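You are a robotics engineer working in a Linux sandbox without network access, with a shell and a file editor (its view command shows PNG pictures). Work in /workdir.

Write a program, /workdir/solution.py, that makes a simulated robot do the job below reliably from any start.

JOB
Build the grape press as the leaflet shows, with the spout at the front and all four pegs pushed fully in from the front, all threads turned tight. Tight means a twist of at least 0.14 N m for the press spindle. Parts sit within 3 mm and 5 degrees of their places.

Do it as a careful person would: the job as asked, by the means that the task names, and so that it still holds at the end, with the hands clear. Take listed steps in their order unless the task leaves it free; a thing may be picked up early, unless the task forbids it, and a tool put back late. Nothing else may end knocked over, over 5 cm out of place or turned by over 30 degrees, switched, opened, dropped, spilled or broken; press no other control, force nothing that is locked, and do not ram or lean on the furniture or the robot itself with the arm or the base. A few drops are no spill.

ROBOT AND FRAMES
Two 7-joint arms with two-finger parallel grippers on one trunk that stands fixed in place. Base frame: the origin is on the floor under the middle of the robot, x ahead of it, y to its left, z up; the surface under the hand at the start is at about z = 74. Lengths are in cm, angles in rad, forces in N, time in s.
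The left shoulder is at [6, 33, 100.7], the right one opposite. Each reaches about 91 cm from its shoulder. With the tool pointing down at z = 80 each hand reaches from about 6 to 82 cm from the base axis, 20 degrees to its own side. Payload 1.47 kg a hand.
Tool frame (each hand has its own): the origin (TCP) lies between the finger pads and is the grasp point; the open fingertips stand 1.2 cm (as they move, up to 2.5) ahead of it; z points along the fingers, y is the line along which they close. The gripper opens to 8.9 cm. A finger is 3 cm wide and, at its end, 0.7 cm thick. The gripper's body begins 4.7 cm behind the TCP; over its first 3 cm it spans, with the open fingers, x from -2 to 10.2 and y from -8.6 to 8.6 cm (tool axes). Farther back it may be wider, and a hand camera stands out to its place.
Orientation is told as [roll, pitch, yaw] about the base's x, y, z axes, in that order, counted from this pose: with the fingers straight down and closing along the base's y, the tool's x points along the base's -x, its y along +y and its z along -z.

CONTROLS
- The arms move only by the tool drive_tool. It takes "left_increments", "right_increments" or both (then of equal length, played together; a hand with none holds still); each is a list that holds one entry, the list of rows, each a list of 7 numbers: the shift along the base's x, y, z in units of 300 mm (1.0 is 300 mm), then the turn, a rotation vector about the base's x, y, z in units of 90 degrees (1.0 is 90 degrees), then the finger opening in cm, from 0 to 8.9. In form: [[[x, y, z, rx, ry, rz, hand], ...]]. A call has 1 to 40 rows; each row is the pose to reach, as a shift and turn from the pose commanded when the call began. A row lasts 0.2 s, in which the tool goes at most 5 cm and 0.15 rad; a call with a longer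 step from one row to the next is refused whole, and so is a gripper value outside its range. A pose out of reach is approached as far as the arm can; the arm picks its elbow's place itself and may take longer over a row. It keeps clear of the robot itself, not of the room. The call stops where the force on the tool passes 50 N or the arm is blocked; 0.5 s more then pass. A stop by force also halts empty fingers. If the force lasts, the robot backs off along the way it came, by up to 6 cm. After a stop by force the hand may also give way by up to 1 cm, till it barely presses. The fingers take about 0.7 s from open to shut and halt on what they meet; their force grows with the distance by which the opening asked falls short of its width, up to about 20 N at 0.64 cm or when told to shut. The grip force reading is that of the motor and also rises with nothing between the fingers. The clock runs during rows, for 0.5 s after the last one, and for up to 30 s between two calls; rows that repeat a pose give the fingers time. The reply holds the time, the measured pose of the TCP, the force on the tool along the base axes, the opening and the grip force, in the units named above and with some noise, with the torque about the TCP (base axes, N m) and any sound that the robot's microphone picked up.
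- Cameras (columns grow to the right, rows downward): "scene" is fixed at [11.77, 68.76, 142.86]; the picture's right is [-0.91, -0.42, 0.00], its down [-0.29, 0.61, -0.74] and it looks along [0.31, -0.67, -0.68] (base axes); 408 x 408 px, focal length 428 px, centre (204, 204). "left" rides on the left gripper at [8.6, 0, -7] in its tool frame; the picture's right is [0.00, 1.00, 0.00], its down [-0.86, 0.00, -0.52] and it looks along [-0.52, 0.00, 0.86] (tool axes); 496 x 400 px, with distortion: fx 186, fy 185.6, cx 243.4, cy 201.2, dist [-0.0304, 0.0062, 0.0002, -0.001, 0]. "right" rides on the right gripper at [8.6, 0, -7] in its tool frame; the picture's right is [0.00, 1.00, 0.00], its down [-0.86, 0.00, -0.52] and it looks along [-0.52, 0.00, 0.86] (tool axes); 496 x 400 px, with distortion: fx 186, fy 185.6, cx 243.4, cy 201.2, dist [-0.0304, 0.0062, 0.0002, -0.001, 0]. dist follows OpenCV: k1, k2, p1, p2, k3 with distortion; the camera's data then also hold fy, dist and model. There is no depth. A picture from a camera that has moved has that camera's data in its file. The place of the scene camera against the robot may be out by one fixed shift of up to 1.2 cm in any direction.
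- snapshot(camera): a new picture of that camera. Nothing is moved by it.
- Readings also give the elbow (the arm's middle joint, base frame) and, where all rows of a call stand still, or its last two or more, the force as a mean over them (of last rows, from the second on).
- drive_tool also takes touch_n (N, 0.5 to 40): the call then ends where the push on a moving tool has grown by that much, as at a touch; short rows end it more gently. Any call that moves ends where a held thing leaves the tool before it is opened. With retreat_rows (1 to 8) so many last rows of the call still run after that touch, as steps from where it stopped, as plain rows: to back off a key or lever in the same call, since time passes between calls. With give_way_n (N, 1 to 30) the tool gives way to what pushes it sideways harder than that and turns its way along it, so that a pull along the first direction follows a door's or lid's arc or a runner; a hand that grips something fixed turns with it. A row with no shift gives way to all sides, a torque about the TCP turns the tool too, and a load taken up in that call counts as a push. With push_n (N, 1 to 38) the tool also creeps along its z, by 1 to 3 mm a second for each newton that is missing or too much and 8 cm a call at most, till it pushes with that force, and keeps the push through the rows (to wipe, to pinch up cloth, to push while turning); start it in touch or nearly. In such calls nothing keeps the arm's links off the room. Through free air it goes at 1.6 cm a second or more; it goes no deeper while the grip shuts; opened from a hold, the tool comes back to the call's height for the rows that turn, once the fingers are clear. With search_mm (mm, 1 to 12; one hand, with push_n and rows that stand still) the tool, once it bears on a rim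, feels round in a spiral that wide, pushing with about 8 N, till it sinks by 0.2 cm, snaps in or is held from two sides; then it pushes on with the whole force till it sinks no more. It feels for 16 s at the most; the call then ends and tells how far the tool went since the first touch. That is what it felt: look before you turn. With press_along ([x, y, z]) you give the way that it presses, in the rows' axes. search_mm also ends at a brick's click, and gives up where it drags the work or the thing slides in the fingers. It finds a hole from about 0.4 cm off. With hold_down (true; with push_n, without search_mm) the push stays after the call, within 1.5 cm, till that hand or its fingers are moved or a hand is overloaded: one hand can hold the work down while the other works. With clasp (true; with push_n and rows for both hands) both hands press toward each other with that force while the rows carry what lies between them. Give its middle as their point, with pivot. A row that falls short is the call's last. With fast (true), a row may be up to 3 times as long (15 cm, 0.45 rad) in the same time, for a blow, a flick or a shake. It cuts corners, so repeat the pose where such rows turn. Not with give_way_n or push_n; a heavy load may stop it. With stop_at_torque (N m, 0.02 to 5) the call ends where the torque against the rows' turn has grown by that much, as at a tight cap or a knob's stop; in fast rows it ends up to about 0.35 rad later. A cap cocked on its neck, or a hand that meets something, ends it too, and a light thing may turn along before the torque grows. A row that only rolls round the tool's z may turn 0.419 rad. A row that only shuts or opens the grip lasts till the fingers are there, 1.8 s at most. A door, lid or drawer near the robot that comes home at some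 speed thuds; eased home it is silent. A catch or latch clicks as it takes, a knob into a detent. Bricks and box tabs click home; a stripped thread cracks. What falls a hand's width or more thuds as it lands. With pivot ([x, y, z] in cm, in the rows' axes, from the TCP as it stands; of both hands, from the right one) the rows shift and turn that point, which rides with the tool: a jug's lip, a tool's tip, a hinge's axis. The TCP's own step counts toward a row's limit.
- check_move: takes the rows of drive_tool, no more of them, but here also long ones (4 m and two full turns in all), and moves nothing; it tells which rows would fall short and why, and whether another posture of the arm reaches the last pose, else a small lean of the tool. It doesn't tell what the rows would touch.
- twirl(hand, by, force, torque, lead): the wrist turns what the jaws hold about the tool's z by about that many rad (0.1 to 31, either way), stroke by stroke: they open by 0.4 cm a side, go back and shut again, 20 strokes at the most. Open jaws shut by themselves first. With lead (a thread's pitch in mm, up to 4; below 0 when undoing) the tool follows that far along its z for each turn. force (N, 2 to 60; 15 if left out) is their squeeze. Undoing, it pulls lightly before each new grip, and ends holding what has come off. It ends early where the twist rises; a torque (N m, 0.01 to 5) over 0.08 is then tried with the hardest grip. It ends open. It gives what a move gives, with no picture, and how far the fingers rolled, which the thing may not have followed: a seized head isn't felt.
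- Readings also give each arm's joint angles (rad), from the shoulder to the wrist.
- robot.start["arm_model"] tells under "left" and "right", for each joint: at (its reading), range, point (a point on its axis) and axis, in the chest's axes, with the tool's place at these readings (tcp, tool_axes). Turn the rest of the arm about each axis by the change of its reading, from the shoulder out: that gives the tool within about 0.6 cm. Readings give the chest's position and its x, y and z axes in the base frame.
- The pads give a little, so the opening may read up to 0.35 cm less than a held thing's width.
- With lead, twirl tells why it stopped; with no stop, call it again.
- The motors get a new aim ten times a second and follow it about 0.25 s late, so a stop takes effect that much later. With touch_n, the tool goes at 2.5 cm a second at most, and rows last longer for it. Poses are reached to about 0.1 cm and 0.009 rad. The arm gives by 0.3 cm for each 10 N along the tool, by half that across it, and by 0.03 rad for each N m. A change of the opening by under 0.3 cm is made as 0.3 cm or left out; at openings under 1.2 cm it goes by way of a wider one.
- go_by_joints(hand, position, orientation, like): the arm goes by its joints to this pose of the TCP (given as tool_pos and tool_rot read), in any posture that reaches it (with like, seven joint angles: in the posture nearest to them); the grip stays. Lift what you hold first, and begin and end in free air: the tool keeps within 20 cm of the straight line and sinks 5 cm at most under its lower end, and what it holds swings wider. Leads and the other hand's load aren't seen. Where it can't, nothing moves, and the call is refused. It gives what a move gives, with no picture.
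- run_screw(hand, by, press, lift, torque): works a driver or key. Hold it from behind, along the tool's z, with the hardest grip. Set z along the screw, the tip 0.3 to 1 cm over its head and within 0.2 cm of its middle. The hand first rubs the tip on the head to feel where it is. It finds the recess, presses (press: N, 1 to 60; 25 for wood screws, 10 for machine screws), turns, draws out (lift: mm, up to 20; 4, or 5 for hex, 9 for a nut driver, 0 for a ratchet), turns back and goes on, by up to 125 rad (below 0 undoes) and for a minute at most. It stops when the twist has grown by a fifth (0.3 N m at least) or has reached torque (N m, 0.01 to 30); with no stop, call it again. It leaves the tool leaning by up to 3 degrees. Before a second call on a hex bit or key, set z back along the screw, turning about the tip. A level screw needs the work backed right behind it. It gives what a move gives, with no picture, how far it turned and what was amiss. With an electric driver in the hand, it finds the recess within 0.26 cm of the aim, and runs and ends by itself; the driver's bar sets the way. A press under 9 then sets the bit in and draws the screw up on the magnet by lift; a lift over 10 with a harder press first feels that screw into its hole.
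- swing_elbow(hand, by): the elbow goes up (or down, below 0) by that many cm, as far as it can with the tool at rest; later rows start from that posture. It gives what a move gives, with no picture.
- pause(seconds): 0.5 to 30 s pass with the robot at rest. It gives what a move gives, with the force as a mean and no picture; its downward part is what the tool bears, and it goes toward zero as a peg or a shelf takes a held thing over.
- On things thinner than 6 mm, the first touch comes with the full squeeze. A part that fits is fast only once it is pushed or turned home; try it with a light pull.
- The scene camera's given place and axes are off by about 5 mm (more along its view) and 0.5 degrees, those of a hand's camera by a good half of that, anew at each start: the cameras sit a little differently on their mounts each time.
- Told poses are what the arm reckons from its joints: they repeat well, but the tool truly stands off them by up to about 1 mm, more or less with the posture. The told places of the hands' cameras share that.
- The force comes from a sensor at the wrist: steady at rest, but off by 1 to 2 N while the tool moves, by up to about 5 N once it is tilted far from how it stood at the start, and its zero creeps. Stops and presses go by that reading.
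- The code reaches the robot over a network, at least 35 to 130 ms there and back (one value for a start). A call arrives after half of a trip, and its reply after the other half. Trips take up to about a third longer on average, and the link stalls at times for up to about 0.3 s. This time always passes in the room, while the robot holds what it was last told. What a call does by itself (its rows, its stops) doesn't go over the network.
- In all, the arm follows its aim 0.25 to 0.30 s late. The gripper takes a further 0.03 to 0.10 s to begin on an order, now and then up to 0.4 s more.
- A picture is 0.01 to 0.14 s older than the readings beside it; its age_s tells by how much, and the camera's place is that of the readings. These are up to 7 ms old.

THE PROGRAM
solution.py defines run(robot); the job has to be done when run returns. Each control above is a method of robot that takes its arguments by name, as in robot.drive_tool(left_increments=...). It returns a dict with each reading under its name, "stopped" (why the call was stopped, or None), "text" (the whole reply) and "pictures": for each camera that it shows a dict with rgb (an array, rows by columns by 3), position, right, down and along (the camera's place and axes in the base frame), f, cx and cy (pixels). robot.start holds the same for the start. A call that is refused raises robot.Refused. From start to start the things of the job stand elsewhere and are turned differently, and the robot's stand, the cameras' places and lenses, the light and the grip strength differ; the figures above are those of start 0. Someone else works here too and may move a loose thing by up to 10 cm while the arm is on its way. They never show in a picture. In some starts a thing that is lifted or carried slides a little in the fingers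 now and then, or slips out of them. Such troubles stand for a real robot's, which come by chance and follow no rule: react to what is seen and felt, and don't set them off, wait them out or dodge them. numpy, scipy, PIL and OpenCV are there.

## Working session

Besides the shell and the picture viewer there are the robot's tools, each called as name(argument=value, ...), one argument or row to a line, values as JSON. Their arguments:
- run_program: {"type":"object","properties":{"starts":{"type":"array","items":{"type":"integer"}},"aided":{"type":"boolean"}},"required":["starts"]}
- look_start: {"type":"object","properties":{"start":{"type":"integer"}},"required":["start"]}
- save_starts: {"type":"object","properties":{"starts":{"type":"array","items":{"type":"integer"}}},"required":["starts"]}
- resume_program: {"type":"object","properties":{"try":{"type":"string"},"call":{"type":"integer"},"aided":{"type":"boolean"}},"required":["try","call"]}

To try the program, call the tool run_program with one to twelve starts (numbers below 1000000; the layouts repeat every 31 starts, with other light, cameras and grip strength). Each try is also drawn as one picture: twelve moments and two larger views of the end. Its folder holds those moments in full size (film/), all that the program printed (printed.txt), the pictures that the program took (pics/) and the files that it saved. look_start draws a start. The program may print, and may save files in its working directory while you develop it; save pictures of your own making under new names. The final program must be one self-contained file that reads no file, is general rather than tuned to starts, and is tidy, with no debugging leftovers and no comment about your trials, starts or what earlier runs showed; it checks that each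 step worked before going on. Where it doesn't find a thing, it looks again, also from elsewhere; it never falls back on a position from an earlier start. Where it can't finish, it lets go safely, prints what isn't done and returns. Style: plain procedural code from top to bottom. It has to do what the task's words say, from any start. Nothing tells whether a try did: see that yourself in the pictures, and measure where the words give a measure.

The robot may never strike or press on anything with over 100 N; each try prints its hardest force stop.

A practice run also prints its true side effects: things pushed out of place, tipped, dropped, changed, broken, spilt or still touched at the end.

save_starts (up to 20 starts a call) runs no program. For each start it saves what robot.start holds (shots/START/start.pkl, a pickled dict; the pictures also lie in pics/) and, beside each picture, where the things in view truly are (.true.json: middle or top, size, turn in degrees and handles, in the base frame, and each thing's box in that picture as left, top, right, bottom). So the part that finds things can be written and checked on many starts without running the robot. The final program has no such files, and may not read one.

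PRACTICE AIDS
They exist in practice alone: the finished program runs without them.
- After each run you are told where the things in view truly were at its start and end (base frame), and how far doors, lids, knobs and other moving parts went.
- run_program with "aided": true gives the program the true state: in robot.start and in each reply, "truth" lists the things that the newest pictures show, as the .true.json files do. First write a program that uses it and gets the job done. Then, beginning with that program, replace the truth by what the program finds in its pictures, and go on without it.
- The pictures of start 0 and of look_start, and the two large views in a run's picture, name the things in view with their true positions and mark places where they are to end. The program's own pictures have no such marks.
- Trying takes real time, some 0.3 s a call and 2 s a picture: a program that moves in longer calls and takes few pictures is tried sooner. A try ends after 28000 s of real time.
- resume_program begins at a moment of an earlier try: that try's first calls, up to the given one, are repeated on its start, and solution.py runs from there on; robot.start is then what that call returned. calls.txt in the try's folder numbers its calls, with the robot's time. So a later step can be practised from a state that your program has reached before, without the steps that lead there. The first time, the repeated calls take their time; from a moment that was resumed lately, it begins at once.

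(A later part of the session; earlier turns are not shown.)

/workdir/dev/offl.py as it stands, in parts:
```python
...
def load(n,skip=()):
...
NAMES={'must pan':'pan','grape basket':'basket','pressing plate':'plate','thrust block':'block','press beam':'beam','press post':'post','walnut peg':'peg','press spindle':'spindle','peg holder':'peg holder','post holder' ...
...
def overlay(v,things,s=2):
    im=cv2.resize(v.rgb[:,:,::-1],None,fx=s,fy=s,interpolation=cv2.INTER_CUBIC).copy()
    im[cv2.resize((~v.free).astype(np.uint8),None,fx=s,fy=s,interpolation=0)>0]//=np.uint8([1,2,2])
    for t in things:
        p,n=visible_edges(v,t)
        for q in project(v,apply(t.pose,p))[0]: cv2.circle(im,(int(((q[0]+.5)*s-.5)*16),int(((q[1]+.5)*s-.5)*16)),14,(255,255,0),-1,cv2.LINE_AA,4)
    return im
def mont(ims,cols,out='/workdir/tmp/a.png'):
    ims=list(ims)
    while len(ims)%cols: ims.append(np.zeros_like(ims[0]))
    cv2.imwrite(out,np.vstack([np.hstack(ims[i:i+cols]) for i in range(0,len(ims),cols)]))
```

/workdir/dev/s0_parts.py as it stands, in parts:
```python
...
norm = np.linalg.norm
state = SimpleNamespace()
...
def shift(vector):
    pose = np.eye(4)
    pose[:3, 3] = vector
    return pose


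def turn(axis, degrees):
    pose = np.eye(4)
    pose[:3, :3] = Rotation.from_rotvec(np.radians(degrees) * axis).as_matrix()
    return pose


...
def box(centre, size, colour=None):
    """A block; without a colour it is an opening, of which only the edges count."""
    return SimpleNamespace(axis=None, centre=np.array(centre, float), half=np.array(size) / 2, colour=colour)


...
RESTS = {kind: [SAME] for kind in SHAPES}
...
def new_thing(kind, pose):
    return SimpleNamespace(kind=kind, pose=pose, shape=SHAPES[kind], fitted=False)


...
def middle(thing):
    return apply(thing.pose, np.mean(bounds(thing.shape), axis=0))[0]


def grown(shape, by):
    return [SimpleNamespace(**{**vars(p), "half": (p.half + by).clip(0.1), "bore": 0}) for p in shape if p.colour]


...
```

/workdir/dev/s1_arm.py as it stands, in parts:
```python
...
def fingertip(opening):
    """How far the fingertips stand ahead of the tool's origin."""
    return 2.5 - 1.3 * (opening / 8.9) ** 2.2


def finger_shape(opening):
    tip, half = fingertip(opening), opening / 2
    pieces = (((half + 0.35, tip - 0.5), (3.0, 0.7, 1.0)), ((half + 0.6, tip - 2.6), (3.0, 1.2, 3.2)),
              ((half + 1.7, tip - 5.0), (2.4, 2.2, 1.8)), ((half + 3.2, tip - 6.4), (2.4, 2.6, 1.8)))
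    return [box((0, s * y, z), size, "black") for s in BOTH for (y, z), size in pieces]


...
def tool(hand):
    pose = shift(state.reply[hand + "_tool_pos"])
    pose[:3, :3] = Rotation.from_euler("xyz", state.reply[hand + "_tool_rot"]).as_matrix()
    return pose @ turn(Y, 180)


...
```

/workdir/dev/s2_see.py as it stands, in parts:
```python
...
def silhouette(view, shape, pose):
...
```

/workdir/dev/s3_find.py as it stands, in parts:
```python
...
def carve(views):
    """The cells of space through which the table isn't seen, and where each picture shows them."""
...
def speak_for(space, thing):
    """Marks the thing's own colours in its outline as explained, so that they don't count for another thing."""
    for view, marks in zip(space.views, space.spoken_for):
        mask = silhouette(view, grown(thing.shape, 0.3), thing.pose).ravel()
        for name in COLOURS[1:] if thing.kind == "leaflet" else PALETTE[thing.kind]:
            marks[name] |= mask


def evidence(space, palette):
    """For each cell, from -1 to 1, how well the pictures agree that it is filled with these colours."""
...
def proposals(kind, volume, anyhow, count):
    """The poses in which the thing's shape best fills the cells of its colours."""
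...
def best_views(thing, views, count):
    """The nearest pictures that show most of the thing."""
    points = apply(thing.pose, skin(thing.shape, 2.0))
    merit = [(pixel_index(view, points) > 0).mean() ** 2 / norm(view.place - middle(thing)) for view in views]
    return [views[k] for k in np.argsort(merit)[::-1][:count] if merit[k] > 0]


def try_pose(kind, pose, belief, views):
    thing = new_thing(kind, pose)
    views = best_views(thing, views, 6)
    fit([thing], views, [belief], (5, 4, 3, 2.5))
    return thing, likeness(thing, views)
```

```bash
cd /workdir && cat dev/s2_see.py dev/s3_find.py dev/offl.py dev/collect.py
```

```text
# ---------------------------------------------------------------- pictures

# Colours relative to the table top, as (yellowness, redness, brightness): the mean and the spread of each shade.
SHADES = (("table", (0, 0, 0), (0.03, 0.02, 0.2)), ("table", (0.04, 0.005, -0.5), (0.05, 0.025, 0.3)),
          ("table", (0.12, 0.01, -1.0), (0.07, 0.04, 0.3)),
          ("maple", (0.21, -0.035, 0.08), (0.06, 0.025, 0.18)), ("maple", (0.32, -0.04, -0.35), (0.09, 0.035, 0.3)),
          ("oak", (0.42, 0.04, -0.35), (0.08, 0.035, 0.2)), ("oak", (0.5, 0.04, -0.8), (0.12, 0.05, 0.3)),
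          ("walnut", (0.22, 0.16, -1.0), (0.12, 0.07, 0.4)), ("red", (-0.05, 0.8, -1.0), (0.1, 0.25, 0.4)),
          ("white", (-0.1, -0.02, 0.2), (0.05, 0.03, 0.3)), ("white", (-0.1, -0.02, -0.3), (0.05, 0.03, 0.3)),
          ("clay", (0.38, 0.22, -0.15), (0.12, 0.09, 0.3)), ("green", (0.2, -0.6, -0.5), (0.2, 0.25, 0.5)),
          ("dark", (-0.1, 0.02, -1.3), (0.15, 0.1, 0.5)))
COLOURS = ("table", "maple", "oak", "walnut", "red", "white", "clay", "green", "dark")
PALETTE = {kind: {p.colour for p in shape if p.colour in COLOURS} for kind, shape in SHAPES.items()}
PALETTE.update({"basket": {"maple", "dark"}, "block": {"walnut", "white"}, "leaflet": {"white"}})


def camera(view):
    """The camera's axes (as rows) and place, with what has been learnt of how it sits on its mount."""
    mount = state.mounts[view.hand]
    return Rotation.from_rotvec(mount[3:]).as_matrix() @ view.axes, view.place + mount[:3] @ view.axes


def project(view, points):
    """Pixels of the points, and the points in the camera's frame."""
    axes, place = camera(view)
    local = (points - place) @ axes.T
    x, y = np.moveaxis(local[..., :2] / local[..., 2:].clip(0.5), -1, 0)
    k1, k2, p1, p2, k3 = view.lens
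    r2 = (x * x + y * y).clip(None, 4)
    gain = 1 + r2 * (k1 + r2 * (k2 + r2 * k3))
    bent = [x * gain + 2 * p1 * x * y + p2 * (r2 + 2 * x * x), y * gain + p1 * (r2 + 2 * y * y) + 2 * p2 * x * y]
    return np.stack(bent, axis=-1) * view.focal + view.centre, local


def pixel_index(view, points):
    """For each point its pixel in the flattened picture; 0, which is never free, where it isn't in view."""
    pixels, local = project(view, points)
    height, width = view.free.shape
    column, row = np.moveaxis(np.rint(pixels).astype(np.int32), -1, 0)
    index = (row * width + column) * ((local[..., 2] > 2) & (column >= 0) & (column < width) & (row >= 0) & (row < height))
    return index * view.free.ravel()[index]


def silhouette(view, shape, pose):
    mask = np.zeros(view.free.shape, np.uint8)
    for piece in shape:
        pixels, local = project(view, apply(pose, skin([piece], 1.5)))
        if (local[:, 2] > 2).all():
            cv2.fillConvexPoly(mask, cv2.convexHull(np.rint(pixels).astype(np.int32)), 1)
    return mask > 0


def read_view(hand, picture):
    rgb = picture["rgb"].astype(np.float32)
    red, green, blue = cv2.split(np.log(cv2.GaussianBlur(rgb, (0, 0), 0.7) + 8))
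    view = SimpleNamespace(
        hand=hand, place=np.array(picture["position"], float), lens=np.array(picture["dist"], float),
        axes=Rotation.from_matrix([picture["right"], picture["down"], picture["along"]]).as_matrix(),
        focal=np.array([picture["f"], picture["fy"]]), centre=np.array([picture["cx"], picture["cy"]]),
        contrast=cv2.GaussianBlur(cv2.cvtColor(rgb / 255, cv2.COLOR_RGB2Lab) * np.float32([1, 1.5, 1.5]), (0, 0), 0.6),
        tint=cv2.merge([green - blue, red - green - 0.55 * (green - blue), green]), free=np.zeros(green.shape, bool))
    view.free[4:-4, 4:-4] = True
    view.free[int(view.centre[1] + 0.68 * view.focal[1]):] = False
    opening = state.reply[hand + "_grip_width"]
    links = [box((0, s * (opening / 2 + 3), fingertip(opening) - 6), (2.4, 5.0, 2.0), "black") for s in BOTH]
    view.free &= ~silhouette(view, grown(finger_shape(opening) + links, 0.3), tool(hand))
    return view


def snapshot(hand):
    return read_view(hand, state.robot.snapshot(camera=hand)["pictures"][hand])


def table_tint(views):
    """The commonest colour that these pictures show on the middle of the table."""
    spots = np.array([(x, y, TABLE) for x in range(32, 66) for y in range(-55, 55)])
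    indices = [pixel_index(view, spots) for view in views]
    seen = np.vstack([view.tint.reshape(-1, 3)[index[index > 0]] for view, index in zip(views, indices)])
    tint = np.median(seen, axis=0)
    for _ in range(8):
        tint = np.average(seen, axis=0, weights=np.exp(-(((seen - tint) / (0.06, 0.04, 0.3)) ** 2).sum(axis=1)))
    return tint


def colours(view):
    """For each colour, how likely each pixel of the flattened picture is to show it."""
    if not hasattr(view, "colours"):
        tint = (view.tint.reshape(-1, 3) - state.tints[view.hand]).astype(np.float32)
        odds = {name: np.zeros(len(tint), np.float32) for name in COLOURS}
        for name, mean, spread in SHADES:
            odds[name] += (1 + (((tint - np.float32(mean)) / np.float32(spread)) ** 2).sum(axis=1) / 6) ** -4.5 \
                / np.prod(spread)
        total = sum(odds.values())
        view.colours = {name: (value / total).astype(np.float16) for name, value in odds.items()}
    return view.colours


# ---------------------------------------------------------------- fitting shapes to the edges in pictures

def outline(shape, eye, step):
    """Points on a shape's edges and on its outline as seen from the eye, their directions, and each one's line."""
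    lines = []
    for piece in shape:
        along = [np.linspace(-1, 1, max(2, int(2 * h / step))) * max(0.3, 1 - 0.25 / max(h, 0.01)) for h in piece.half]
        if piece.axis is None:
            for a, s, t in product(range(3), BOTH, BOTH):
                if piece.half[a] > 0.2:
                    lines.append((piece, np.outer(along[a], SAME[a, :3]) + s * SAME[(a + 1) % 3, :3]
                                  + t * SAME[(a + 2) % 3, :3], SAME[a, :3]))
            continue
        axis, u, v = (SAME[(piece.axis + k) % 3, :3] for k in range(3))
        radius, to_eye = piece.half @ u, eye - piece.centre
        angles = np.linspace(0, 2 * np.pi, max(12, int(6.3 * radius / step)), endpoint=False)[:, None]
        ring, tangent = np.cos(angles) * u + np.sin(angles) * v, np.cos(angles) * v - np.sin(angles) * u
        lines += [(piece, ring + s * axis, tangent) for s in (BOTH if piece.half @ axis else (1,))]
        if piece.colour and np.hypot(to_eye @ u, to_eye @ v) > radius:
            for s in BOTH:
                angle = np.arctan2(to_eye @ v, to_eye @ u) + s * np.arccos(radius / np.hypot(to_eye @ u, to_eye @ v))
                lines.append((piece, np.outer(along[piece.axis], axis) + np.cos(angle) * u + np.sin(angle) * v, axis))
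    return (np.vstack([piece.centre + piece.half * unit for piece, unit, _ in lines]),
            np.vstack([np.broadcast_to(direction, unit.shape) for _, unit, direction in lines]),
            np.concatenate([np.full(len(unit), k) for k, (_, unit, _) in enumerate(lines)]))


def hidden(thing, eye, points):
    """Which of the points the thing hides from the eye."""
    eye = (eye - thing.pose[:3, 3]) @ thing.pose[:3, :3]
    rays = (points - thing.pose[:3, 3]) @ thing.pose[:3, :3] - eye + 1e-9
    covered = np.zeros(len(points), bool)
    for piece in thing.shape:
        if piece.colour is None:
            continue
        half, start = piece.half - 0.04, eye - piece.centre
        a, b = (-half - start) / rays, (half - start) / rays
        enter, leave = np.minimum(a, b).max(axis=1), np.maximum(a, b).min(axis=1)
        if piece.axis is not None:
            across = np.arange(3) != piece.axis
            square, mixed = (rays[:, across] ** 2).sum(axis=1), rays[:, across] @ start[across]
            root = np.sqrt((mixed ** 2 - square * (start[across] @ start[across] - half[piece.axis - 1] ** 2)).clip(0))
            enter, leave = np.maximum(enter, (-mixed - root) / square), np.minimum(leave, (-mixed + root) / square)
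        covered |= (enter < leave) & (enter < 1) & (leave > 0)
    return covered


def in_sight(view, thing, points):
    """Which of these points on the thing the picture shows, given all that is known to be in the way."""
    eye = camera(view)[1]
    shown = pixel_index(view, points) > 0
    shown[shown] = ~hidden(thing, eye, points[shown])
    to_thing = middle(thing) - eye
    for other in obstacles(thing):
        to_other = middle(other) - eye
        apart = norm(np.cross(to_other, to_thing)) / norm(to_thing)
        if shown.any() and apart < SIZE[other.kind] + SIZE[thing.kind]:
            shown[shown] = ~hidden(other, eye, points[shown])
    return shown


SIZE = {kind: norm(np.subtract(*bounds(shape))) / 2 for kind, shape in SHAPES.items()}


def visible_edges(view, thing):
    """The edge points, in the thing's frame, that the picture should show on their own, and their normals in it."""
    eye = apply(inv(thing.pose), camera(view)[1])[0]
    points, directions, lines = outline(thing.shape, eye, max(0.3, norm(middle(thing) - camera(view)[1]) / 60))
    shown = in_sight(view, thing, apply(thing.pose, points))
    points, directions, lines = points[shown], directions[shown], lines[shown]
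    pixels, local = project(view, apply(thing.pose, points))
    tangents = project(view, apply(thing.pose, points + 0.05 * directions))[0] - pixels
    lengths = norm(tangents, axis=1)
    normals = tangents[:, ::-1] * (-1, 1) / lengths[:, None].clip(1e-9)
    usable = lengths > 0.015 * view.focal[0] / local[:, 2]
    i, j = cKDTree(pixels).query_pairs(6, output_type="ndarray").T
    gap = np.abs(((pixels[i] - pixels[j]) * normals[i]).sum(axis=1))
    crowded = (lines[i] != lines[j]) & (np.abs((normals[i] * normals[j]).sum(axis=1)) > 0.9) & (gap > 0.02) & (gap < 2.5)
    usable[i[crowded]] = usable[j[crowded]] = False
    return points[usable], normals[usable]


def find_edges(view, pixels, normals, reach):
    """How far along each normal the picture has an edge, and how strong that is (0 to 1)."""
    steps = np.arange(-reach - 1, reach + 1.01, 0.5)
    profile = 0
    for aside in (-1.2, 0, 1.2):
        spots = (pixels + aside * normals[:, ::-1] * (1, -1))[:, None] + steps[:, None] * normals[:, None]
        profile = profile + cv2.remap(view.contrast, spots.astype(np.float32), None, cv2.INTER_LINEAR,
                                      borderMode=cv2.BORDER_REPLICATE) / 3
    slope, steps = norm(profile[:, 2:] - profile[:, :-2], axis=2), steps[2:-2]
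    before, here, after = slope[:, :-2], slope[:, 1:-1], slope[:, 2:]
    merit = np.where((here >= before) & (here > after), here.clip(None, 15) * np.exp(-(steps / reach) ** 2), 0)
    best = np.arange(len(pixels)), merit.argmax(axis=1)
    bend = (before[best] - 2 * here[best] + after[best]).clip(None, -1e-6)
    strength = np.where(merit[best] > 0, ((here[best] - 1.5) / 5).clip(0, 1), 0)
    return np.where(strength > 0, steps[best[1]] + 0.25 * (before[best] - after[best]) / bend, 0), strength


def leeway(travel, degrees, axes=np.eye(3)):
    """The stiffness of a belief that a pose is right within so many cm along and degrees about the axes."""
    both = np.kron(np.eye(2), axes)
    return both @ np.diag(np.concatenate([np.broadcast_to(travel, 3), np.radians(np.broadcast_to(degrees, 3))]) ** -2.0) @ both.T


ON_TABLE = leeway((2, 2, 0.005), (0.02, 0.02, 15))
ANYHOW = leeway(1.5, 12)
MOUNT = leeway(0.3, 0.4)


def fit(things, views, beliefs, reaches, calibrate=False):
    """Moves the things till their edges lie on those in the pictures; with calibrate, the cameras' mounts too."""
    size = 6 * len(things) + 12
    moved = np.zeros(size)
    moved[-12:] = np.concatenate([state.mounts[hand] for hand in HANDS]) * calibrate
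    stiffness = np.zeros((size, size))
    for k, belief in enumerate(list(beliefs) + [MOUNT] * 2):
        stiffness[6 * k:6 * k + 6, 6 * k:6 * k + 6] = belief
    for step, reach in enumerate(reaches):
        if step % 2 == 0:
            edges = [(k, view, *visible_edges(view, thing)) for k, thing in enumerate(things) for view in views
                     if norm(middle(thing) - view.place) < 70 and np.dot(middle(thing) - view.place, view.axes[2]) > 0]
        slopes, offsets, weights = [np.zeros((0, size))], [[]], [[]]
        for k, view, points, normals in edges:
            if len(points) == 0:
                continue
            world = apply(things[k].pose, points)
            pixels, local = project(view, world)
            offset, strength = find_edges(view, pixels, normals, reach)
            pull = np.c_[normals, -(normals * local[:, :2]).sum(axis=1) / local[:, 2]] * view.focal[0] / local[:, 2:]
            push = pull @ camera(view)[0]
            slope = np.zeros((len(points), size))
            slope[:, 6 * k:6 * k + 6] = np.c_[push, np.cross(world - middle(things[k]), push)]
            if calibrate:
                column = size - 12 + 6 * HANDS.index(view.hand)
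                slope[:, column:column + 6] = np.c_[-pull, np.cross(local, pull)]
            slopes.append(slope)
            offsets.append(offset)
            weights.append(strength * min(0.5, 40 / len(points)))
        slopes, offsets, weights = np.vstack(slopes), np.concatenate(offsets), np.concatenate(weights)
        change = np.zeros(size)
        for scale in (1.0, 0.6, 0.4, 0.3, 0.25):
            weighted = slopes.T * (weights / (1 + ((offsets - slopes @ change) / (scale * reach)) ** 2))
            change = np.linalg.solve(weighted @ slopes + stiffness, weighted @ offsets - stiffness @ moved)
        moved += change
        for k, thing in enumerate(things):
            centre, spin = middle(thing), np.eye(4)
            spin[:3, :3] = Rotation.from_rotvec(change[6 * k + 3:6 * k + 6]).as_matrix()
            thing.pose = shift(centre + change[6 * k:6 * k + 3]) @ spin @ shift(-centre) @ thing.pose
        if calibrate:
            state.mounts = dict(zip(HANDS, moved[-12:].reshape(2, 6).copy()))


def likeness(thing, views):
    """How well the pictures show the thing where it is thought to be: in its edges and in its colours (0 to 1)."""
    edges, tints = [[0.0] * 4], [[0.0] * 2]
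    surface = apply(thing.pose, skin(thing.shape, 0.7))
    for view in views:
        points, normals = visible_edges(view, thing)
        if len(points):
            offset, strength = find_edges(view, project(view, apply(thing.pose, points))[0], normals, 3)
            edges.append(strength * np.exp(-(offset / 1.2) ** 2))
            index = pixel_index(view, surface[in_sight(view, thing, surface)])
            tints.append(sum(colours(view)[name][index] for name in PALETTE[thing.kind]))
    return np.concatenate(edges).mean(), np.concatenate(tints).mean()


# ---------------------------------------------------------------- finding the things on the table

GRID = tuple(((FAR_CORNER - CORNER - 10 * Z) / CELL).astype(int))


def cell_centres(cells):
    return (np.stack(np.unravel_index(cells, GRID), axis=-1) + 0.5) * CELL + CORNER


def carve(views):
    """The cells of space through which the table isn't seen, and where each picture shows them."""
    cells = np.arange(np.prod(GRID))
    centres, votes = cell_centres(cells), np.zeros(len(cells), np.float32)
    for view in views:
        index = pixel_index(view, centres)
        votes += np.where(index > 0, colours(view)["table"][index] - np.float32(0.3), 0)
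        keep = votes < 1.5
        cells, centres, votes = cells[keep], centres[keep], votes[keep]
    indices = np.array([pixel_index(view, centres) for view in views])
    keep = (indices > 0).sum(axis=0) > 1
    return SimpleNamespace(cells=cells[keep], indices=indices[:, keep], views=views,
                           spoken_for=[{name: np.zeros(view.free.size, bool) for name in COLOURS} for view in views])


def speak_for(space, thing):
    """Marks the thing's own colours in its outline as explained, so that they don't count for another thing."""
    for view, marks in zip(space.views, space.spoken_for):
        mask = silhouette(view, grown(thing.shape, 0.3), thing.pose).ravel()
        for name in COLOURS[1:] if thing.kind == "leaflet" else PALETTE[thing.kind]:
            marks[name] |= mask


def evidence(space, palette):
    """For each cell, from -1 to 1, how well the pictures agree that it is filled with these colours."""
    total = np.zeros(len(space.cells), np.float32)
    for view, index, marks in zip(space.views, space.indices, space.spoken_for):
        vote = np.zeros(view.free.size, np.float32)
        for name, share in colours(view).items():
            if name in palette:
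                vote += share * ~marks[name]
            else:
                vote -= share * np.float32(1.0 if name in ("table", "white", "clay") else 0.3)
        vote[0] = 0
        total += vote[index]
    volume = np.full(np.prod(GRID), -0.8, np.float32)
    volume[space.cells] = total / ((space.indices > 0).sum(axis=0) + 1)
    return volume


def stances(kind, anyhow):
    """The turns in which a thing is looked for: as it rests on the table or, with anyhow, also leaning."""
    if not anyhow:
        yaws = [0] if kind in ROUND[:3] else range(0, 360 if len(ALIKE[kind]) == 1 or kind == "spindle" else 180, 5)
        return [turn(Z, yaw) @ rest for rest in RESTS[kind] for yaw in yaws]
    rolls = (0,) if kind in ROUND else (0, 45, 90, 135)
    return [turn(Z, yaw) @ turn(Y, lean) @ turn(Z, roll) for lean in range(0, 91 if kind == "post" else 181, 10)
            for yaw in np.linspace(0, 360, 1 + int(35 * np.sin(np.radians(lean))), endpoint=False) for roll in rolls]


def proposals(kind, volume, anyhow, count):
    """The poses in which the thing's shape best fills the cells of its colours."""
    shape, centre = SHAPES[kind], np.mean(bounds(SHAPES[kind]), axis=0)
    rng = np.random.default_rng(0)
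    core = rng.permutation(skin(grown(shape, -0.3), 0.5))[:60 if anyhow else 120] - centre
    halo = rng.permutation(skin(grown(shape, 1.2), 0.7))[:80] - centre
    strides = np.array([GRID[1] * GRID[2], GRID[2], 1])
    filled = np.flatnonzero(volume > 0.15)
    found = []
    for stance in stances(kind, anyhow):
        inner, outer = core @ stance[:3, :3].T, halo @ stance[:3, :3].T
        level = apply(stance, centre)[0, 2]
        cells = filled if anyhow else filled[filled % GRID[2] == int(level / CELL)]
        for points, keep in ((inner[:8], 400), (inner, 30)):
            scores = volume.take(cells[:, None] + np.rint(points / CELL).astype(int) @ strides, mode="clip").mean(axis=1)
            best = np.argsort(-scores)[:keep]
            cells, scores = cells[best], scores[best]
        outer = outer[outer[:, 2] < inner[:, 2].max()]
        scores -= 0.5 * volume.take(cells[:, None] + np.rint(outer / CELL).astype(int) @ strides, mode="clip").clip(0).mean(axis=1)
        for k in np.argsort(-scores)[:6]:
            place = cell_centres(cells[k])
            found.append((scores[k], place if anyhow else np.array([*place[:2], TABLE + level]), stance))
    chosen = []
    for score, place, stance in sorted(found, key=lambda item: -item[0]):
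        pose = shift(place - stance[:3, :3] @ centre - stance[:3, 3]) @ stance
        if score > 0 and len(chosen) < count and all(not near(kind, pose, other, 1.5, 20) for _, other in chosen):
            chosen.append((score, pose))
    return chosen


def offset(kind, pose, other):
    """How far, in cm and in degrees, a thing in this pose is from looking like one in the other."""
    centre = np.mean(bounds(SHAPES[kind]), axis=0)
    if kind in ROUND:
        angle = np.arccos(np.clip(pose[:3, 2] @ other[:3, 2], -1, 1))
    else:
        angle = min(norm(turn_between(pose @ alike, other)) for alike in ALIKE[kind])
    return norm(apply(pose, centre) - apply(other, centre)), np.degrees(angle)


def near(kind, pose, other, travel, degrees):
    distance, angle = offset(kind, pose, other)
    return distance < travel and angle < degrees


def best_views(thing, views, count):
    """The nearest pictures that show most of the thing."""
    points = apply(thing.pose, skin(thing.shape, 2.0))
    merit = [(pixel_index(view, points) > 0).mean() ** 2 / norm(view.place - middle(thing)) for view in views]
    return [views[k] for k in np.argsort(merit)[::-1][:count] if merit[k] > 0]


def try_pose(kind, pose, belief, views):
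    thing = new_thing(kind, pose)
    views = best_views(thing, views, 6)
    fit([thing], views, [belief], (5, 4, 3, 2.5))
    return thing, likeness(thing, views)

import pickle,sys,time
for f in('s0_parts','s1_arm','s2_see','s3_find'): exec(compile(open(f'/workdir/dev/{f}.py').read(),f,'exec'))
def load(n,skip=()):
    sh=pickle.load(open(f'/workdir/data/s{n}.pkl','rb'))
    state.mounts={h:np.zeros(6) for h in HANDS};state.things=[];views=[];truth={}
    for k,(h,p,r,t) in enumerate(sh):
        for x in t or []: truth[(x['name'],tuple(x['centre']))]=x
        if k%10 in skip: continue
        state.reply=r;v=read_view(h,p);v.rgb=p['rgb'];views.append(v)
    state.tints={h:table_tint([v for v in views if v.hand==h]) for h in HANDS}
    return views,list(truth.values())
NAMES={'must pan':'pan','grape basket':'basket','pressing plate':'plate','thrust block':'block','press beam':'beam','press post':'post','walnut peg':'peg','press spindle':'spindle','peg holder':'peg holder','post holder':'post holder','press leaflet':'leaflet'}
PAINT=dict(table=(128,128,128),maple=(120,255,255),oak=(0,140,255),walnut=(20,50,110),red=(0,0,255),white=(255,255,255),clay=(255,0,255),green=(0,200,0),dark=(90,0,0))
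def paint(v):
    return (sum(colours(v)[n].astype(np.float32)[:,None]*np.float32(c) for n,c in PAINT.items()).reshape(*v.free.shape,3)*(0.4+0.6*v.free[...,None])).astype(np.uint8)
def overlay(v,things,s=2):
    im=cv2.resize(v.rgb[:,:,::-1],None,fx=s,fy=s,interpolation=cv2.INTER_CUBIC).copy()
    im[cv2.resize((~v.free).astype(np.uint8),None,fx=s,fy=s,interpolation=0)>0]//=np.uint8([1,2,2])
    for t in things:
        p,n=visible_edges(v,t)
        for q in project(v,apply(t.pose,p))[0]: cv2.circle(im,(int(((q[0]+.5)*s-.5)*16),int(((q[1]+.5)*s-.5)*16)),14,(255,255,0),-1,cv2.LINE_AA,4)
    return im
def mont(ims,cols,out='/workdir/tmp/a.png'):
    ims=list(ims)
    while len(ims)%cols: ims.append(np.zeros_like(ims[0]))
    cv2.imwrite(out,np.vstack([np.hstack(ims[i:i+cols]) for i in range(0,len(ims),cols)]))

import pickle
SURVEY = ((50, 60, 90, 30), (28, 44, 270, 15), (50, 45, 270, 15), (62, 30, 270, 30), (50, 30, 300, 30), (38, 30, 180, 30),
          (38, 15, 180, 30), (50, 15, 180, 30), (62, 15, 60, 30), (28, 12, 90, 15))
def run(robot):
    state.robot, state.reply = robot, robot.start
    state.arms = {hand: read_arm(hand) for hand in HANDS}
    state.opening = {hand: 0.0 for hand in HANDS}
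    state.load = {hand: None for hand in HANDS}
    state.things = []
    state.clutter = [new_thing("unseen", SAME, [box((65, 0, 85), (90, 220, 21), "any"), box((93, 0, 88), (34, 220, 27), "any")])]
    for hand in HANDS:
        pose = tool(hand)
        print(hand, 'apart', move(hand, shift((0, SIDE[hand] * max(0, 34 - SIDE[hand] * pose[1, 3]), 108 - pose[2, 3])) @ pose))
    for hand in HANDS:
        print(hand, 'park', park(hand))
    shots = []
    for hand in HANDS:
        for x, y, yaw, tilt in SURVEY:
            t = state.reply['t']
            ok = go_to(hand, pointing_down((x, SIDE[hand] * y, 106), SIDE[hand] * yaw, tilt))
            if not ok: print(hand, x, y, 'failed', state.reply['text'][-300:])
            r = robot.snapshot(camera=hand)
            shots.append((hand, r['pictures'][hand], {k: v for k, v in state.reply.items() if k != 'pictures'}, r.get('truth')))
        print(hand, 'park', park(hand))
    pickle.dump(shots, open('survey.pkl', 'wb'))
```

```bash
cd /workdir && python3 -c "
import pickle
for n in (0,6,25):
    sh=pickle.load(open(f'data/s{n}.pkl','rb'))
    seen={}
    for h,p,r,t in sh:
        for x in t or []: seen[(x['name'],tuple(x['centre']))]=x
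    print(n)
    for k,x in sorted(seen.items()): print('  ',{a:b for a,b in x.items() if a not in('box',)})
"; cat dev/t1.py; cat dev/log.sh
```

```text
0
   {'name': 'clay dish', 'centre': [86.0, 41.0, 76.0], 'size': [14.8, 14.8, 4.0], 'yaw': 0.0, 'tilt': 0, 'foot_top_z': [74.0, 78.0]}
   {'name': 'grape basket', 'centre': [60.1, -24.4, 77.7], 'size': [10.4, 10.4, 7.5], 'yaw': -32.0, 'tilt': 0, 'foot_top_z': [74.0, 81.5]}
   {'name': 'must pan', 'centre': [41.7, -36.9, 75.0], 'size': [13.2, 15.7, 2.0], 'yaw': 21.0, 'tilt': 0, 'foot_top_z': [74.0, 76.0]}
   {'name': 'peg holder', 'centre': [34.6, 12.4, 75.3], 'size': [19.0, 5.2, 2.6], 'yaw': -122.0, 'tilt': 0, 'foot_top_z': [74.0, 76.6]}
   {'name': 'porch pitcher', 'centre': [86.0, -67.0, 81.8], 'size': [20.3, 12.4, 15.6], 'yaw': -15.0, 'tilt': 0, 'foot_top_z': [74.0, 89.6]}
   {'name': 'post holder', 'centre': [59.5, 17.0, 75.9], 'size': [23.0, 8.0, 3.8], 'yaw': -90.0, 'tilt': 0, 'foot_top_z': [74.0, 77.8]}
   {'name': 'press beam', 'centre': [48.2, 27.5, 75.9], 'size': [27.4, 4.8, 3.8], 'yaw': 86.0, 'tilt': 0, 'foot_top_z': [74.0, 77.8]}
   {'name': 'press leaflet', 'centre': [84.9, -11.4, 87.3], 'size': [42.0, 19.3, 26.5], 'yaw': -92.0, 'tilt': 0, 'foot_top_z': [74.0, 100.5]}
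   {'name': 'press post', 'centre': [31.5, 31.2, 75.6], 'size': [3.6, 3.2, 19.4], 'yaw': -67.0, 'tilt': 90, 'foot_top_z': [74.0, 77.2]}
   {'name': 'press post', 'centre': [68.4, 6.6, 75.6], 'size': [3.6, 3.2, 19.4], 'yaw': 179.0, 'tilt': 90, 'foot_top_z': [74.0, 77.2]}
   {'name': 'press spindle', 'centre': [69.6, 21.4, 78.8], 'size': [11.6, 3.2, 9.7], 'yaw': 92.0, 'tilt': 0, 'foot_top_z': [74.0, 83.7]}
   {'name': 'pressing plate', 'centre': [39.0, -60.3, 76.1], 'size': [8.5, 8.5, 4.2], 'yaw': -150.0, 'tilt': 0, 'foot_top_z': [74.0, 78.2]}
   {'name': 'thrust block', 'centre': [57.7, -48.0, 75.2], 'size': [4.3, 4.3, 2.4], 'yaw': -55.0, 'tilt': 0, 'foot_top_z': [74.0, 76.4]}
   {'name': 'walnut peg', 'centre': [30.1, 7.0, 76.5], 'size': [1.8, 1.8, 7.6], 'yaw': -122.0, 'tilt': 90, 'foot_top_z': [75.4, 77.5]}
   {'name': 'walnut peg', 'centre': [32.5, 10.9, 76.5], 'size': [1.8, 1.8, 7.6], 'yaw': -122.0, 'tilt': 90, 'foot_top_z': [75.4, 77.5]}
   {'name': 'walnut peg', 'centre': [35.0, 14.8, 76.5], 'size': [1.8, 1.8, 7.6], 'yaw': -122.0, 'tilt': 90, 'foot_top_z': [75.4, 77.5]}
   {'name': 'walnut peg', 'centre': [37.4, 18.7, 76.5], 'size': [1.8, 1.8, 7.6], 'yaw': -122.0, 'tilt': 90, 'foot_top_z': [75.4, 77.5]}
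6
   {'name': 'grape basket', 'centre': [49.7, -31.2, 77.7], 'size': [10.4, 10.4, 7.5], 'yaw': -147.0, 'tilt': 0, 'foot_top_z': [74.0, 81.5]}
   {'name': 'must pan', 'centre': [38.5, -13.5, 75.0], 'size': [13.2, 15.7, 2.0], 'yaw': -82.0, 'tilt': 0, 'foot_top_z': [74.0, 76.0]}
   {'name': 'peg holder', 'centre': [37.1, 21.4, 75.3], 'size': [19.0, 5.2, 2.6], 'yaw': -110.0, 'tilt': 0, 'foot_top_z': [74.0, 76.6]}
   {'name': 'porch pitcher', 'centre': [86.0, -52.0, 81.8], 'size': [20.3, 12.4, 15.6], 'yaw': -15.0, 'tilt': 0, 'foot_top_z': [74.0, 89.6]}
   {'name': 'post holder', 'centre': [59.5, 32.0, 75.9], 'size': [23.0, 8.0, 3.8], 'yaw': -90.0, 'tilt': 0, 'foot_top_z': [74.0, 77.8]}
   {'name': 'press beam', 'centre': [47.7, 49.0, 75.9], 'size': [27.4, 4.8, 3.8], 'yaw': 178.0, 'tilt': 0, 'foot_top_z': [74.0, 77.8]}
   {'name': 'press leaflet', 'centre': [83.6, 6.7, 87.3], 'size': [42.0, 19.3, 26.5], 'yaw': -87.0, 'tilt': 0, 'foot_top_z': [74.0, 100.5]}
   {'name': 'press post', 'centre': [48.2, 37.7, 83.7], 'size': [3.6, 3.2, 19.4], 'yaw': -108.0, 'tilt': 0, 'foot_top_z': [74.0, 93.4]}
   {'name': 'press post', 'centre': [62.5, 3.9, 78.9], 'size': [3.6, 3.2, 19.4], 'yaw': 113.0, 'tilt': 65, 'foot_top_z': [73.0, 84.8]}
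   {'name': 'press spindle', 'centre': [61.3, -8.6, 75.3], 'size': [11.6, 3.2, 9.7], 'yaw': 121.0, 'tilt': 84, 'foot_top_z': [73.3, 77.4]}
   {'name': 'pressing plate', 'centre': [35.0, -29.9, 76.1], 'size': [8.5, 8.5, 4.2], 'yaw': -66.0, 'tilt': 0, 'foot_top_z': [74.0, 78.2]}
   {'name': 'thrust block', 'centre': [72.1, -38.9, 75.2], 'size': [4.3, 4.3, 2.4], 'yaw': -99.0, 'tilt': 0, 'foot_top_z': [74.0, 76.4]}
   {'name': 'walnut peg', 'centre': [33.8, 15.2, 76.5], 'size': [1.8, 1.8, 7.6], 'yaw': -110.0, 'tilt': 90, 'foot_top_z': [75.4, 77.5]}
   {'name': 'walnut peg', 'centre': [35.3, 19.5, 76.5], 'size': [1.8, 1.8, 7.6], 'yaw': -110.0, 'tilt': 90, 'foot_top_z': [75.4, 77.5]}
   {'name': 'walnut peg', 'centre': [36.9, 23.8, 76.5], 'size': [1.8, 1.8, 7.6], 'yaw': -110.0, 'tilt': 90, 'foot_top_z': [75.4, 77.5]}
   {'name': 'walnut peg', 'centre': [38.5, 28.2, 76.5], 'size': [1.8, 1.8, 7.6], 'yaw': -110.0, 'tilt': 90, 'foot_top_z': [75.4, 77.5]}
25
   {'name': 'clay dish', 'centre': [86.0, 46.0, 76.0], 'size': [14.8, 14.8, 4.0], 'yaw': 0.0, 'tilt': 0, 'foot_top_z': [74.0, 78.0]}
   {'name': 'grape basket', 'centre': [47.4, -46.2, 77.7], 'size': [10.4, 10.4, 7.5], 'yaw': -110.0, 'tilt': 0, 'foot_top_z': [74.0, 81.5]}
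   {'name': 'must pan', 'centre': [37.4, -27.3, 75.0], 'size': [13.2, 15.7, 2.0], 'yaw': -34.0, 'tilt': 0, 'foot_top_z': [74.0, 76.0]}
   {'name': 'peg holder', 'centre': [30.8, 20.9, 75.3], 'size': [19.0, 5.2, 2.6], 'yaw': -98.0, 'tilt': 0, 'foot_top_z': [74.0, 76.6]}
   {'name': 'porch pitcher', 'centre': [86.0, -62.0, 81.8], 'size': [20.3, 12.4, 15.6], 'yaw': -15.0, 'tilt': 0, 'foot_top_z': [74.0, 89.6]}
   {'name': 'post holder', 'centre': [59.5, 22.0, 75.9], 'size': [23.0, 8.0, 3.8], 'yaw': -90.0, 'tilt': 0, 'foot_top_z': [74.0, 77.8]}
   {'name': 'press beam', 'centre': [46.9, 29.5, 75.9], 'size': [27.4, 4.8, 3.8], 'yaw': -87.0, 'tilt': 0, 'foot_top_z': [74.0, 77.8]}
   {'name': 'press leaflet', 'centre': [83.9, -2.3, 87.3], 'size': [42.0, 19.3, 26.5], 'yaw': -87.0, 'tilt': 0, 'foot_top_z': [74.0, 100.5]}
   {'name': 'press post', 'centre': [61.1, 22.8, 79.4], 'size': [3.6, 3.2, 19.4], 'yaw': 91.0, 'tilt': 90, 'foot_top_z': [77.8, 81.0]}
   {'name': 'press post', 'centre': [65.3, 8.2, 75.6], 'size': [3.6, 3.2, 19.4], 'yaw': 157.0, 'tilt': 90, 'foot_top_z': [74.0, 77.2]}
   {'name': 'press spindle', 'centre': [65.0, -6.4, 75.3], 'size': [11.6, 3.2, 9.7], 'yaw': -148.0, 'tilt': 84, 'foot_top_z': [73.3, 77.4]}
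   {'name': 'pressing plate', 'centre': [74.0, -39.5, 76.1], 'size': [8.5, 8.5, 4.2], 'yaw': 103.0, 'tilt': 0, 'foot_top_z': [74.0, 78.2]}
   {'name': 'thrust block', 'centre': [56.5, -24.5, 75.2], 'size': [4.3, 4.3, 2.4], 'yaw': -117.0, 'tilt': 0, 'foot_top_z': [74.0, 76.4]}
   {'name': 'walnut peg', 'centre': [28.8, 14.2, 76.5], 'size': [1.8, 1.8, 7.6], 'yaw': -98.0, 'tilt': 90, 'foot_top_z': [75.4, 77.5]}
   {'name': 'walnut peg', 'centre': [29.4, 18.7, 76.5], 'size': [1.8, 1.8, 7.6], 'yaw': -98.0, 'tilt': 90, 'foot_top_z': [75.4, 77.5]}
   {'name': 'walnut peg', 'centre': [30.1, 23.3, 76.5], 'size': [1.8, 1.8, 7.6], 'yaw': -98.0, 'tilt': 90, 'foot_top_z': [75.4, 77.5]}
   {'name': 'walnut peg', 'centre': [30.8, 27.8, 76.5], 'size': [1.8, 1.8, 7.6], 'yaw': -98.0, 'tilt': 90, 'foot_top_z': [75.4, 77.5]}
exec(open('/workdir/dev/offl.py').read())
ims=[]
for n,ks in((6,(5,8,17)),(18,(7,9,14)),(9,(6,10,18))):
    t=time.time();V,tr=load(n);print(time.time()-t)
    ims+=[paint(V[k])[:345] for k in ks]
mont(ims,3)
sed -E 's/stopped in row ([0-9]+) \((left|right) hand\): the force on the tool changed.*/touch row \1/; s/ q\[[^]]*\]//; s/stop=None//' $1/printed.txt | grep -v "| touch"
```

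View /workdir/start0/pics/000_scene.png

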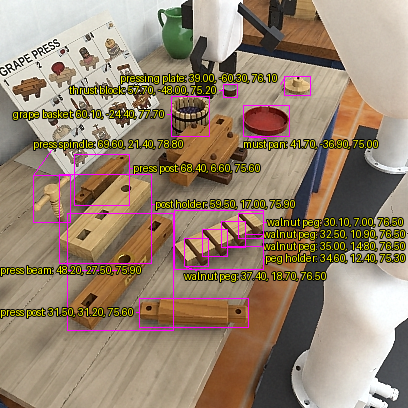

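```bash
cd /workdir && cat >> dev/offl.py <<'EOF'
def truth_of(kind,tr): return [t for t in tr if NAMES.get(t['name'])==kind]
def err(thing,tr):
    ts=truth_of(thing.kind,tr)
    if not ts: return np.zeros(3)*np.nan,None
    t=min(ts,key=lambda t:norm(middle(thing)-t['centre']))
    return middle(thing)-t['centre'],t
def yaw_of(p): return np.degrees(np.arctan2(p[1,0],p[0,0]))
np.set_printoptions(precision=2,suppress=True,linewidth=160)
EOF
cat > dev/t2.py <<'EOF'
exec(open('/workdir/dev/offl.py').read())
for n in map(int,sys.argv[1:]):
    V,tr=load(n);t=time.time();sp=carve(V);print('layout',n,'carve',round(time.time()-t,1),len(sp.cells))
    for kind in ("leaflet","base","beam","post holder","peg holder","pan","basket","plate","block","post","spindle","peg"):
        t=time.time();vol=evidence(sp,PALETTE[kind]);t1=time.time()
        pr=proposals(kind,vol,False,4);t2=time.time()
        res=[try_pose(kind,p,ON_TABLE,V) for s,p in pr]
        print(kind,'%.1f %.1f %.1f'%(t1-t,t2-t1,time.time()-t2))
        for (s,p),(th,l) in zip(pr,res): print('    %.2f edge %.2f col %.2f'%(s,*l),middle(th),'yaw %.0f'%yaw_of(th.pose),'err',err(th,tr)[0])
        if res:
            best=max(res,key=lambda r:r[1][0]*r[1][1])[0];state.things.append(best);speak_for(sp,best)
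EOF
python3 dev/t2.py 0
```

```text
layout 0 carve 7.2 1155657
leaflet 0.2 0.2 0.1
    0.26 edge 0.18 col 0.73 [77.82 -7.34 87.21] yaw 175 err [-7.08  4.06 -0.09]
    0.24 edge 0.17 col 0.75 [77.81 -9.86 87.21] yaw 174 err [-7.09  1.54 -0.09]
    0.23 edge 0.19 col 0.78 [79.98 -8.8  87.21] yaw 165 err [-4.92  2.6  -0.09]
    0.22 edge 0.16 col 0.79 [ 79.19 -10.76  87.21] yaw 171 err [-5.71  0.64 -0.09]
base 0.2 0.0 0.4
    0.70 edge 0.46 col 0.79 [ 50.07 -11.94  77.5 ] yaw 0 err [nan nan nan]
    0.54 edge 0.18 col 0.69 [ 51.37 -12.27  77.5 ] yaw 9 err [nan nan nan]
    0.54 edge 0.19 col 0.69 [ 50.39 -11.05  77.5 ] yaw 171 err [nan nan nan]
    0.44 edge 0.15 col 0.63 [ 52.16 -10.66  77.5 ] yaw 161 err [nan nan nan]
beam 0.2 0.0 0.2
    0.62 edge 0.56 col 0.62 [48.28 27.83 75.9 ] yaw -3 err [0.08 0.33 0.  ]
    0.56 edge 0.37 col 0.58 [48.34 29.67 75.9 ] yaw -3 err [0.14 2.17 0.  ]
    0.38 edge 0.23 col 0.61 [48.7  26.15 75.9 ] yaw 174 err [ 0.5  -1.35 -0.  ]
    0.08 edge 0.22 col 0.38 [38.65 33.44 75.9 ] yaw 113 err [-9.55  5.94  0.  ]
post holder 0.2 0.0 0.2
    0.86 edge 0.64 col 0.90 [59.59 17.34 75.9 ] yaw 0 err [ 0.09  0.34 -0.  ]
    0.83 edge 0.46 col 0.90 [59.6  17.38 75.9 ] yaw -180 err [0.1  0.38 0.  ]
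    0.56 edge 0.21 col 0.72 [60.24 17.44 75.9 ] yaw 17 err [ 0.74  0.44 -0.  ]
    0.54 edge 0.13 col 0.67 [59.45 17.37 75.9 ] yaw -159 err [-0.05  0.37 -0.  ]
peg holder 0.2 0.0 0.1
    0.53 edge 0.65 col 0.62 [34.78 12.23 75.3 ] yaw 148 err [ 0.18 -0.17 -0.  ]
    0.18 edge 0.23 col 0.51 [34.71 12.27 75.3 ] yaw 165 err [ 0.11 -0.13 -0.  ]
    0.16 edge 0.19 col 0.47 [35.2  12.19 75.3 ] yaw 128 err [ 0.6  -0.21  0.  ]
    0.08 edge 0.20 col 0.43 [35.72 14.6  75.3 ] yaw 170 err [ 1.12  2.2  -0.  ]
pan 0.2 0.0 0.2
    0.89 edge 0.55 col 0.49 [ 41.91 -36.76  75.  ] yaw 110 err [ 0.21  0.14 -0.  ]
    0.88 edge 0.46 col 0.37 [ 42.63 -36.17  75.  ] yaw 152 err [ 0.93  0.73 -0.  ]
    0.88 edge 0.49 col 0.38 [ 42.12 -34.47  75.  ] yaw -120 err [ 0.42  2.43 -0.  ]
    0.88 edge 0.51 col 0.40 [ 42.33 -36.53  75.  ] yaw 131 err [ 0.63  0.37 -0.  ]
basket 0.3 0.0 0.0
    0.25 edge 0.41 col 0.41 [ 60.07 -24.36  77.75] yaw -1 err [-0.03  0.04  0.05]
plate 0.2 0.0 0.0
    0.67 edge 0.50 col 0.75 [ 39.06 -60.07  76.1 ] yaw -1 err [ 0.06  0.23 -0.  ]
block 0.3 0.0 0.1
    0.74 edge 0.17 col 0.93 [77.78 -1.62 75.2 ] yaw 1 err [20.08 46.38 -0.  ]
    0.67 edge 0.07 col 0.95 [92.02 58.13 75.2 ] yaw 0 err [ 34.32 106.13  -0.  ]
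    0.67 edge 0.01 col 0.98 [93.33 63.08 75.2 ] yaw -0 err [ 35.63 111.08   0.  ]
post 0.2 0.0 0.2
    0.68 edge 0.53 col 0.70 [68.36  6.98 75.6 ] yaw 46 err [-0.04  0.38 -0.  ]
    0.67 edge 0.38 col 0.75 [68.2   6.99 75.8 ] yaw 0 err [-0.2   0.39  0.2 ]
    0.61 edge 0.35 col 0.71 [68.12  6.   75.8 ] yaw 178 err [-0.28 -0.6   0.2 ]
    0.50 edge 0.41 col 0.60 [31.4  31.18 75.8 ] yaw 112 err [-0.1  -0.02  0.2 ]
spindle 0.2 0.0 0.2
    0.74 edge 0.41 col 0.75 [69.51 21.86 78.85] yaw 3 err [-0.09  0.46  0.05]
    0.36 edge 0.23 col 0.60 [69.38 21.8  78.85] yaw 19 err [-0.22  0.4   0.05]
    0.32 edge 0.20 col 0.51 [69.41 21.82 78.85] yaw 95 err [-0.19  0.42  0.05]
    0.30 edge 0.23 col 0.53 [69.45 21.83 78.85] yaw 110 err [-0.15  0.43  0.05]
peg 0.2 0.0 0.1
    0.23 edge 0.20 col 0.57 [ 62.71 -79.41  74.82] yaw -179 err [ 32.61 -86.41  -1.68]
    0.22 edge 0.20 col 0.51 [ 58.74 -79.26  74.82] yaw -1 err [ 28.64 -86.26  -1.68]
    0.21 edge 0.18 col 0.48 [ 62.45 -79.21  74.82] yaw -2 err [ 32.35 -86.21  -1.68]
    0.21 edge 0.17 col 0.56 [ 61.29 -79.38  74.82] yaw -175 err [ 31.19 -86.38  -1.68]
```

```bash
cd /workdir && python3 - <<'EOF'
import json,glob
for n in range(31):
    T={}
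    for f in glob.glob(f'shots/{n}/pics/*.true.json'):
        j=json.load(open(f))
        for x in (j if isinstance(j,list) else j.get('things',j.get('truth',[]))): T[(x['name'],tuple(x['centre']))]=x
    print(n,[(x['name'][:9],x['centre'][:2],x['yaw']) for x in T.values() if x['name'] in('press leaflet','clay dish','porch pitcher')], set(x['name'] for x in T.values())-{'press leaflet','clay dish','porch pitcher','must pan','grape basket','pressing plate','thrust block','press beam','press post','walnut peg','press spindle','peg holder','post holder'})
EOF
cat > dev/t3.py <<'EOF'
exec(open('/workdir/dev/offl.py').read())
ims=[]
for n in (0,18):
    V,tr=load(n)
    t=truth_of('leaflet',tr)[0]
    p=shift((*t['centre'][:2],74))@turn(Z,t['yaw']+90)@shift((-9.65,0,0))@RESTS['leaflet'][0]
    th=new_thing('leaflet',p)
    for v in best_views(th,V,3): ims.append(overlay(v,[th],1))
mont(ims,3)
EOF
python3 dev/t3.py
```

```text
0 [] set()
1 [('press lea', [76.7, -6.5], -88.0)] set()
2 [('press lea', [73.1, -19.1], -85.0)] set()
3 [] set()
4 [] set()
5 [] set()
6 [] set()
7 [] set()
8 [] set()
9 [] set()
10 [] set()
11 [] set()
12 [] set()
13 [('press lea', [81.4, -7.0], -90.0)] set()
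14 [('press lea', [77.8, 1.0], -87.0)] set()
15 [] set()
16 [] set()
17 [('press lea', [77.0, -0.5], -91.0)] set()
18 [('press lea', [77.0, -3.6], -88.0)] set()
19 [] set()
20 [] set()
21 [('press lea', [78.0, -22.5], -86.0)] set()
22 [('press lea', [80.6, -1.3], -93.0)] set()
23 [('press lea', [77.7, 3.6], -91.0)] set()
24 [('press lea', [82.1, 0.3], -92.0)] set()
25 [] set()
26 [('press lea', [78.0, -11.8], -86.0)] set()
27 [('press lea', [81.6, -17.7], -80.0)] set()
28 [] set()
29 [('press lea', [80.7, -7.0], -90.0)] set()
30 [] set()
```

View /workdir/tmp/a.png

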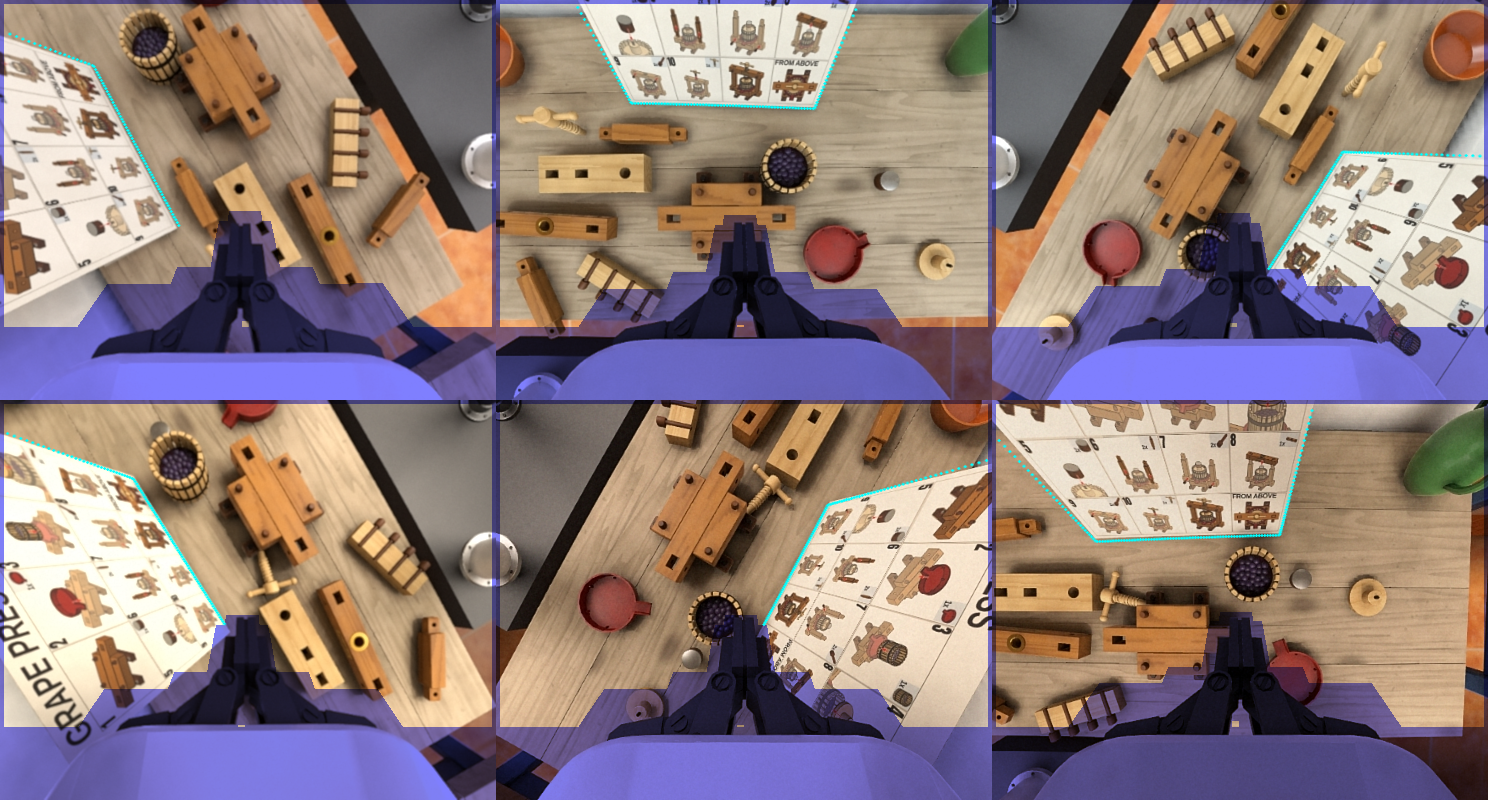

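```bash
cd /workdir && python3 - <<'EOF'
import re
s=open('dev/s2_see.py').read()
old=s[s.index('    opening = state.reply[hand + "_grip_width"]\n    links'):s.index('    return view\n\n\ndef snapshot')]
new='''    opening = state.reply[hand + "_grip_width"]
    fingers = finger_shape(opening)
    pads = silhouette(view, [piece for piece in fingers if piece.centre[2] > fingertip(opening) - 3], tool(hand))
    links = silhouette(view, grown(fingers + [box((0, 0, fingertip(opening) - 6), (2.4, opening + 11, 2), "black")], 0.3),
                       tool(hand))
    black = green < np.median(green[pads]) + 0.7
    view.free &= ~ndimage.binary_dilation(pads | links & black, iterations=4)
'''
s=s.replace(old,new)
open('dev/s2_see.py','w').write(s)
EOF
cat > dev/t3.py <<'EOF'
exec(open('/workdir/dev/offl.py').read())
ims=[]
for n in (0,18,9):
    V,tr=load(n)
    for k in (0,6,18): ims.append(overlay(V[k],[],1)[150:])
mont(ims,3)
EOF
python3 dev/t3.py
```

```text
(no output)
```

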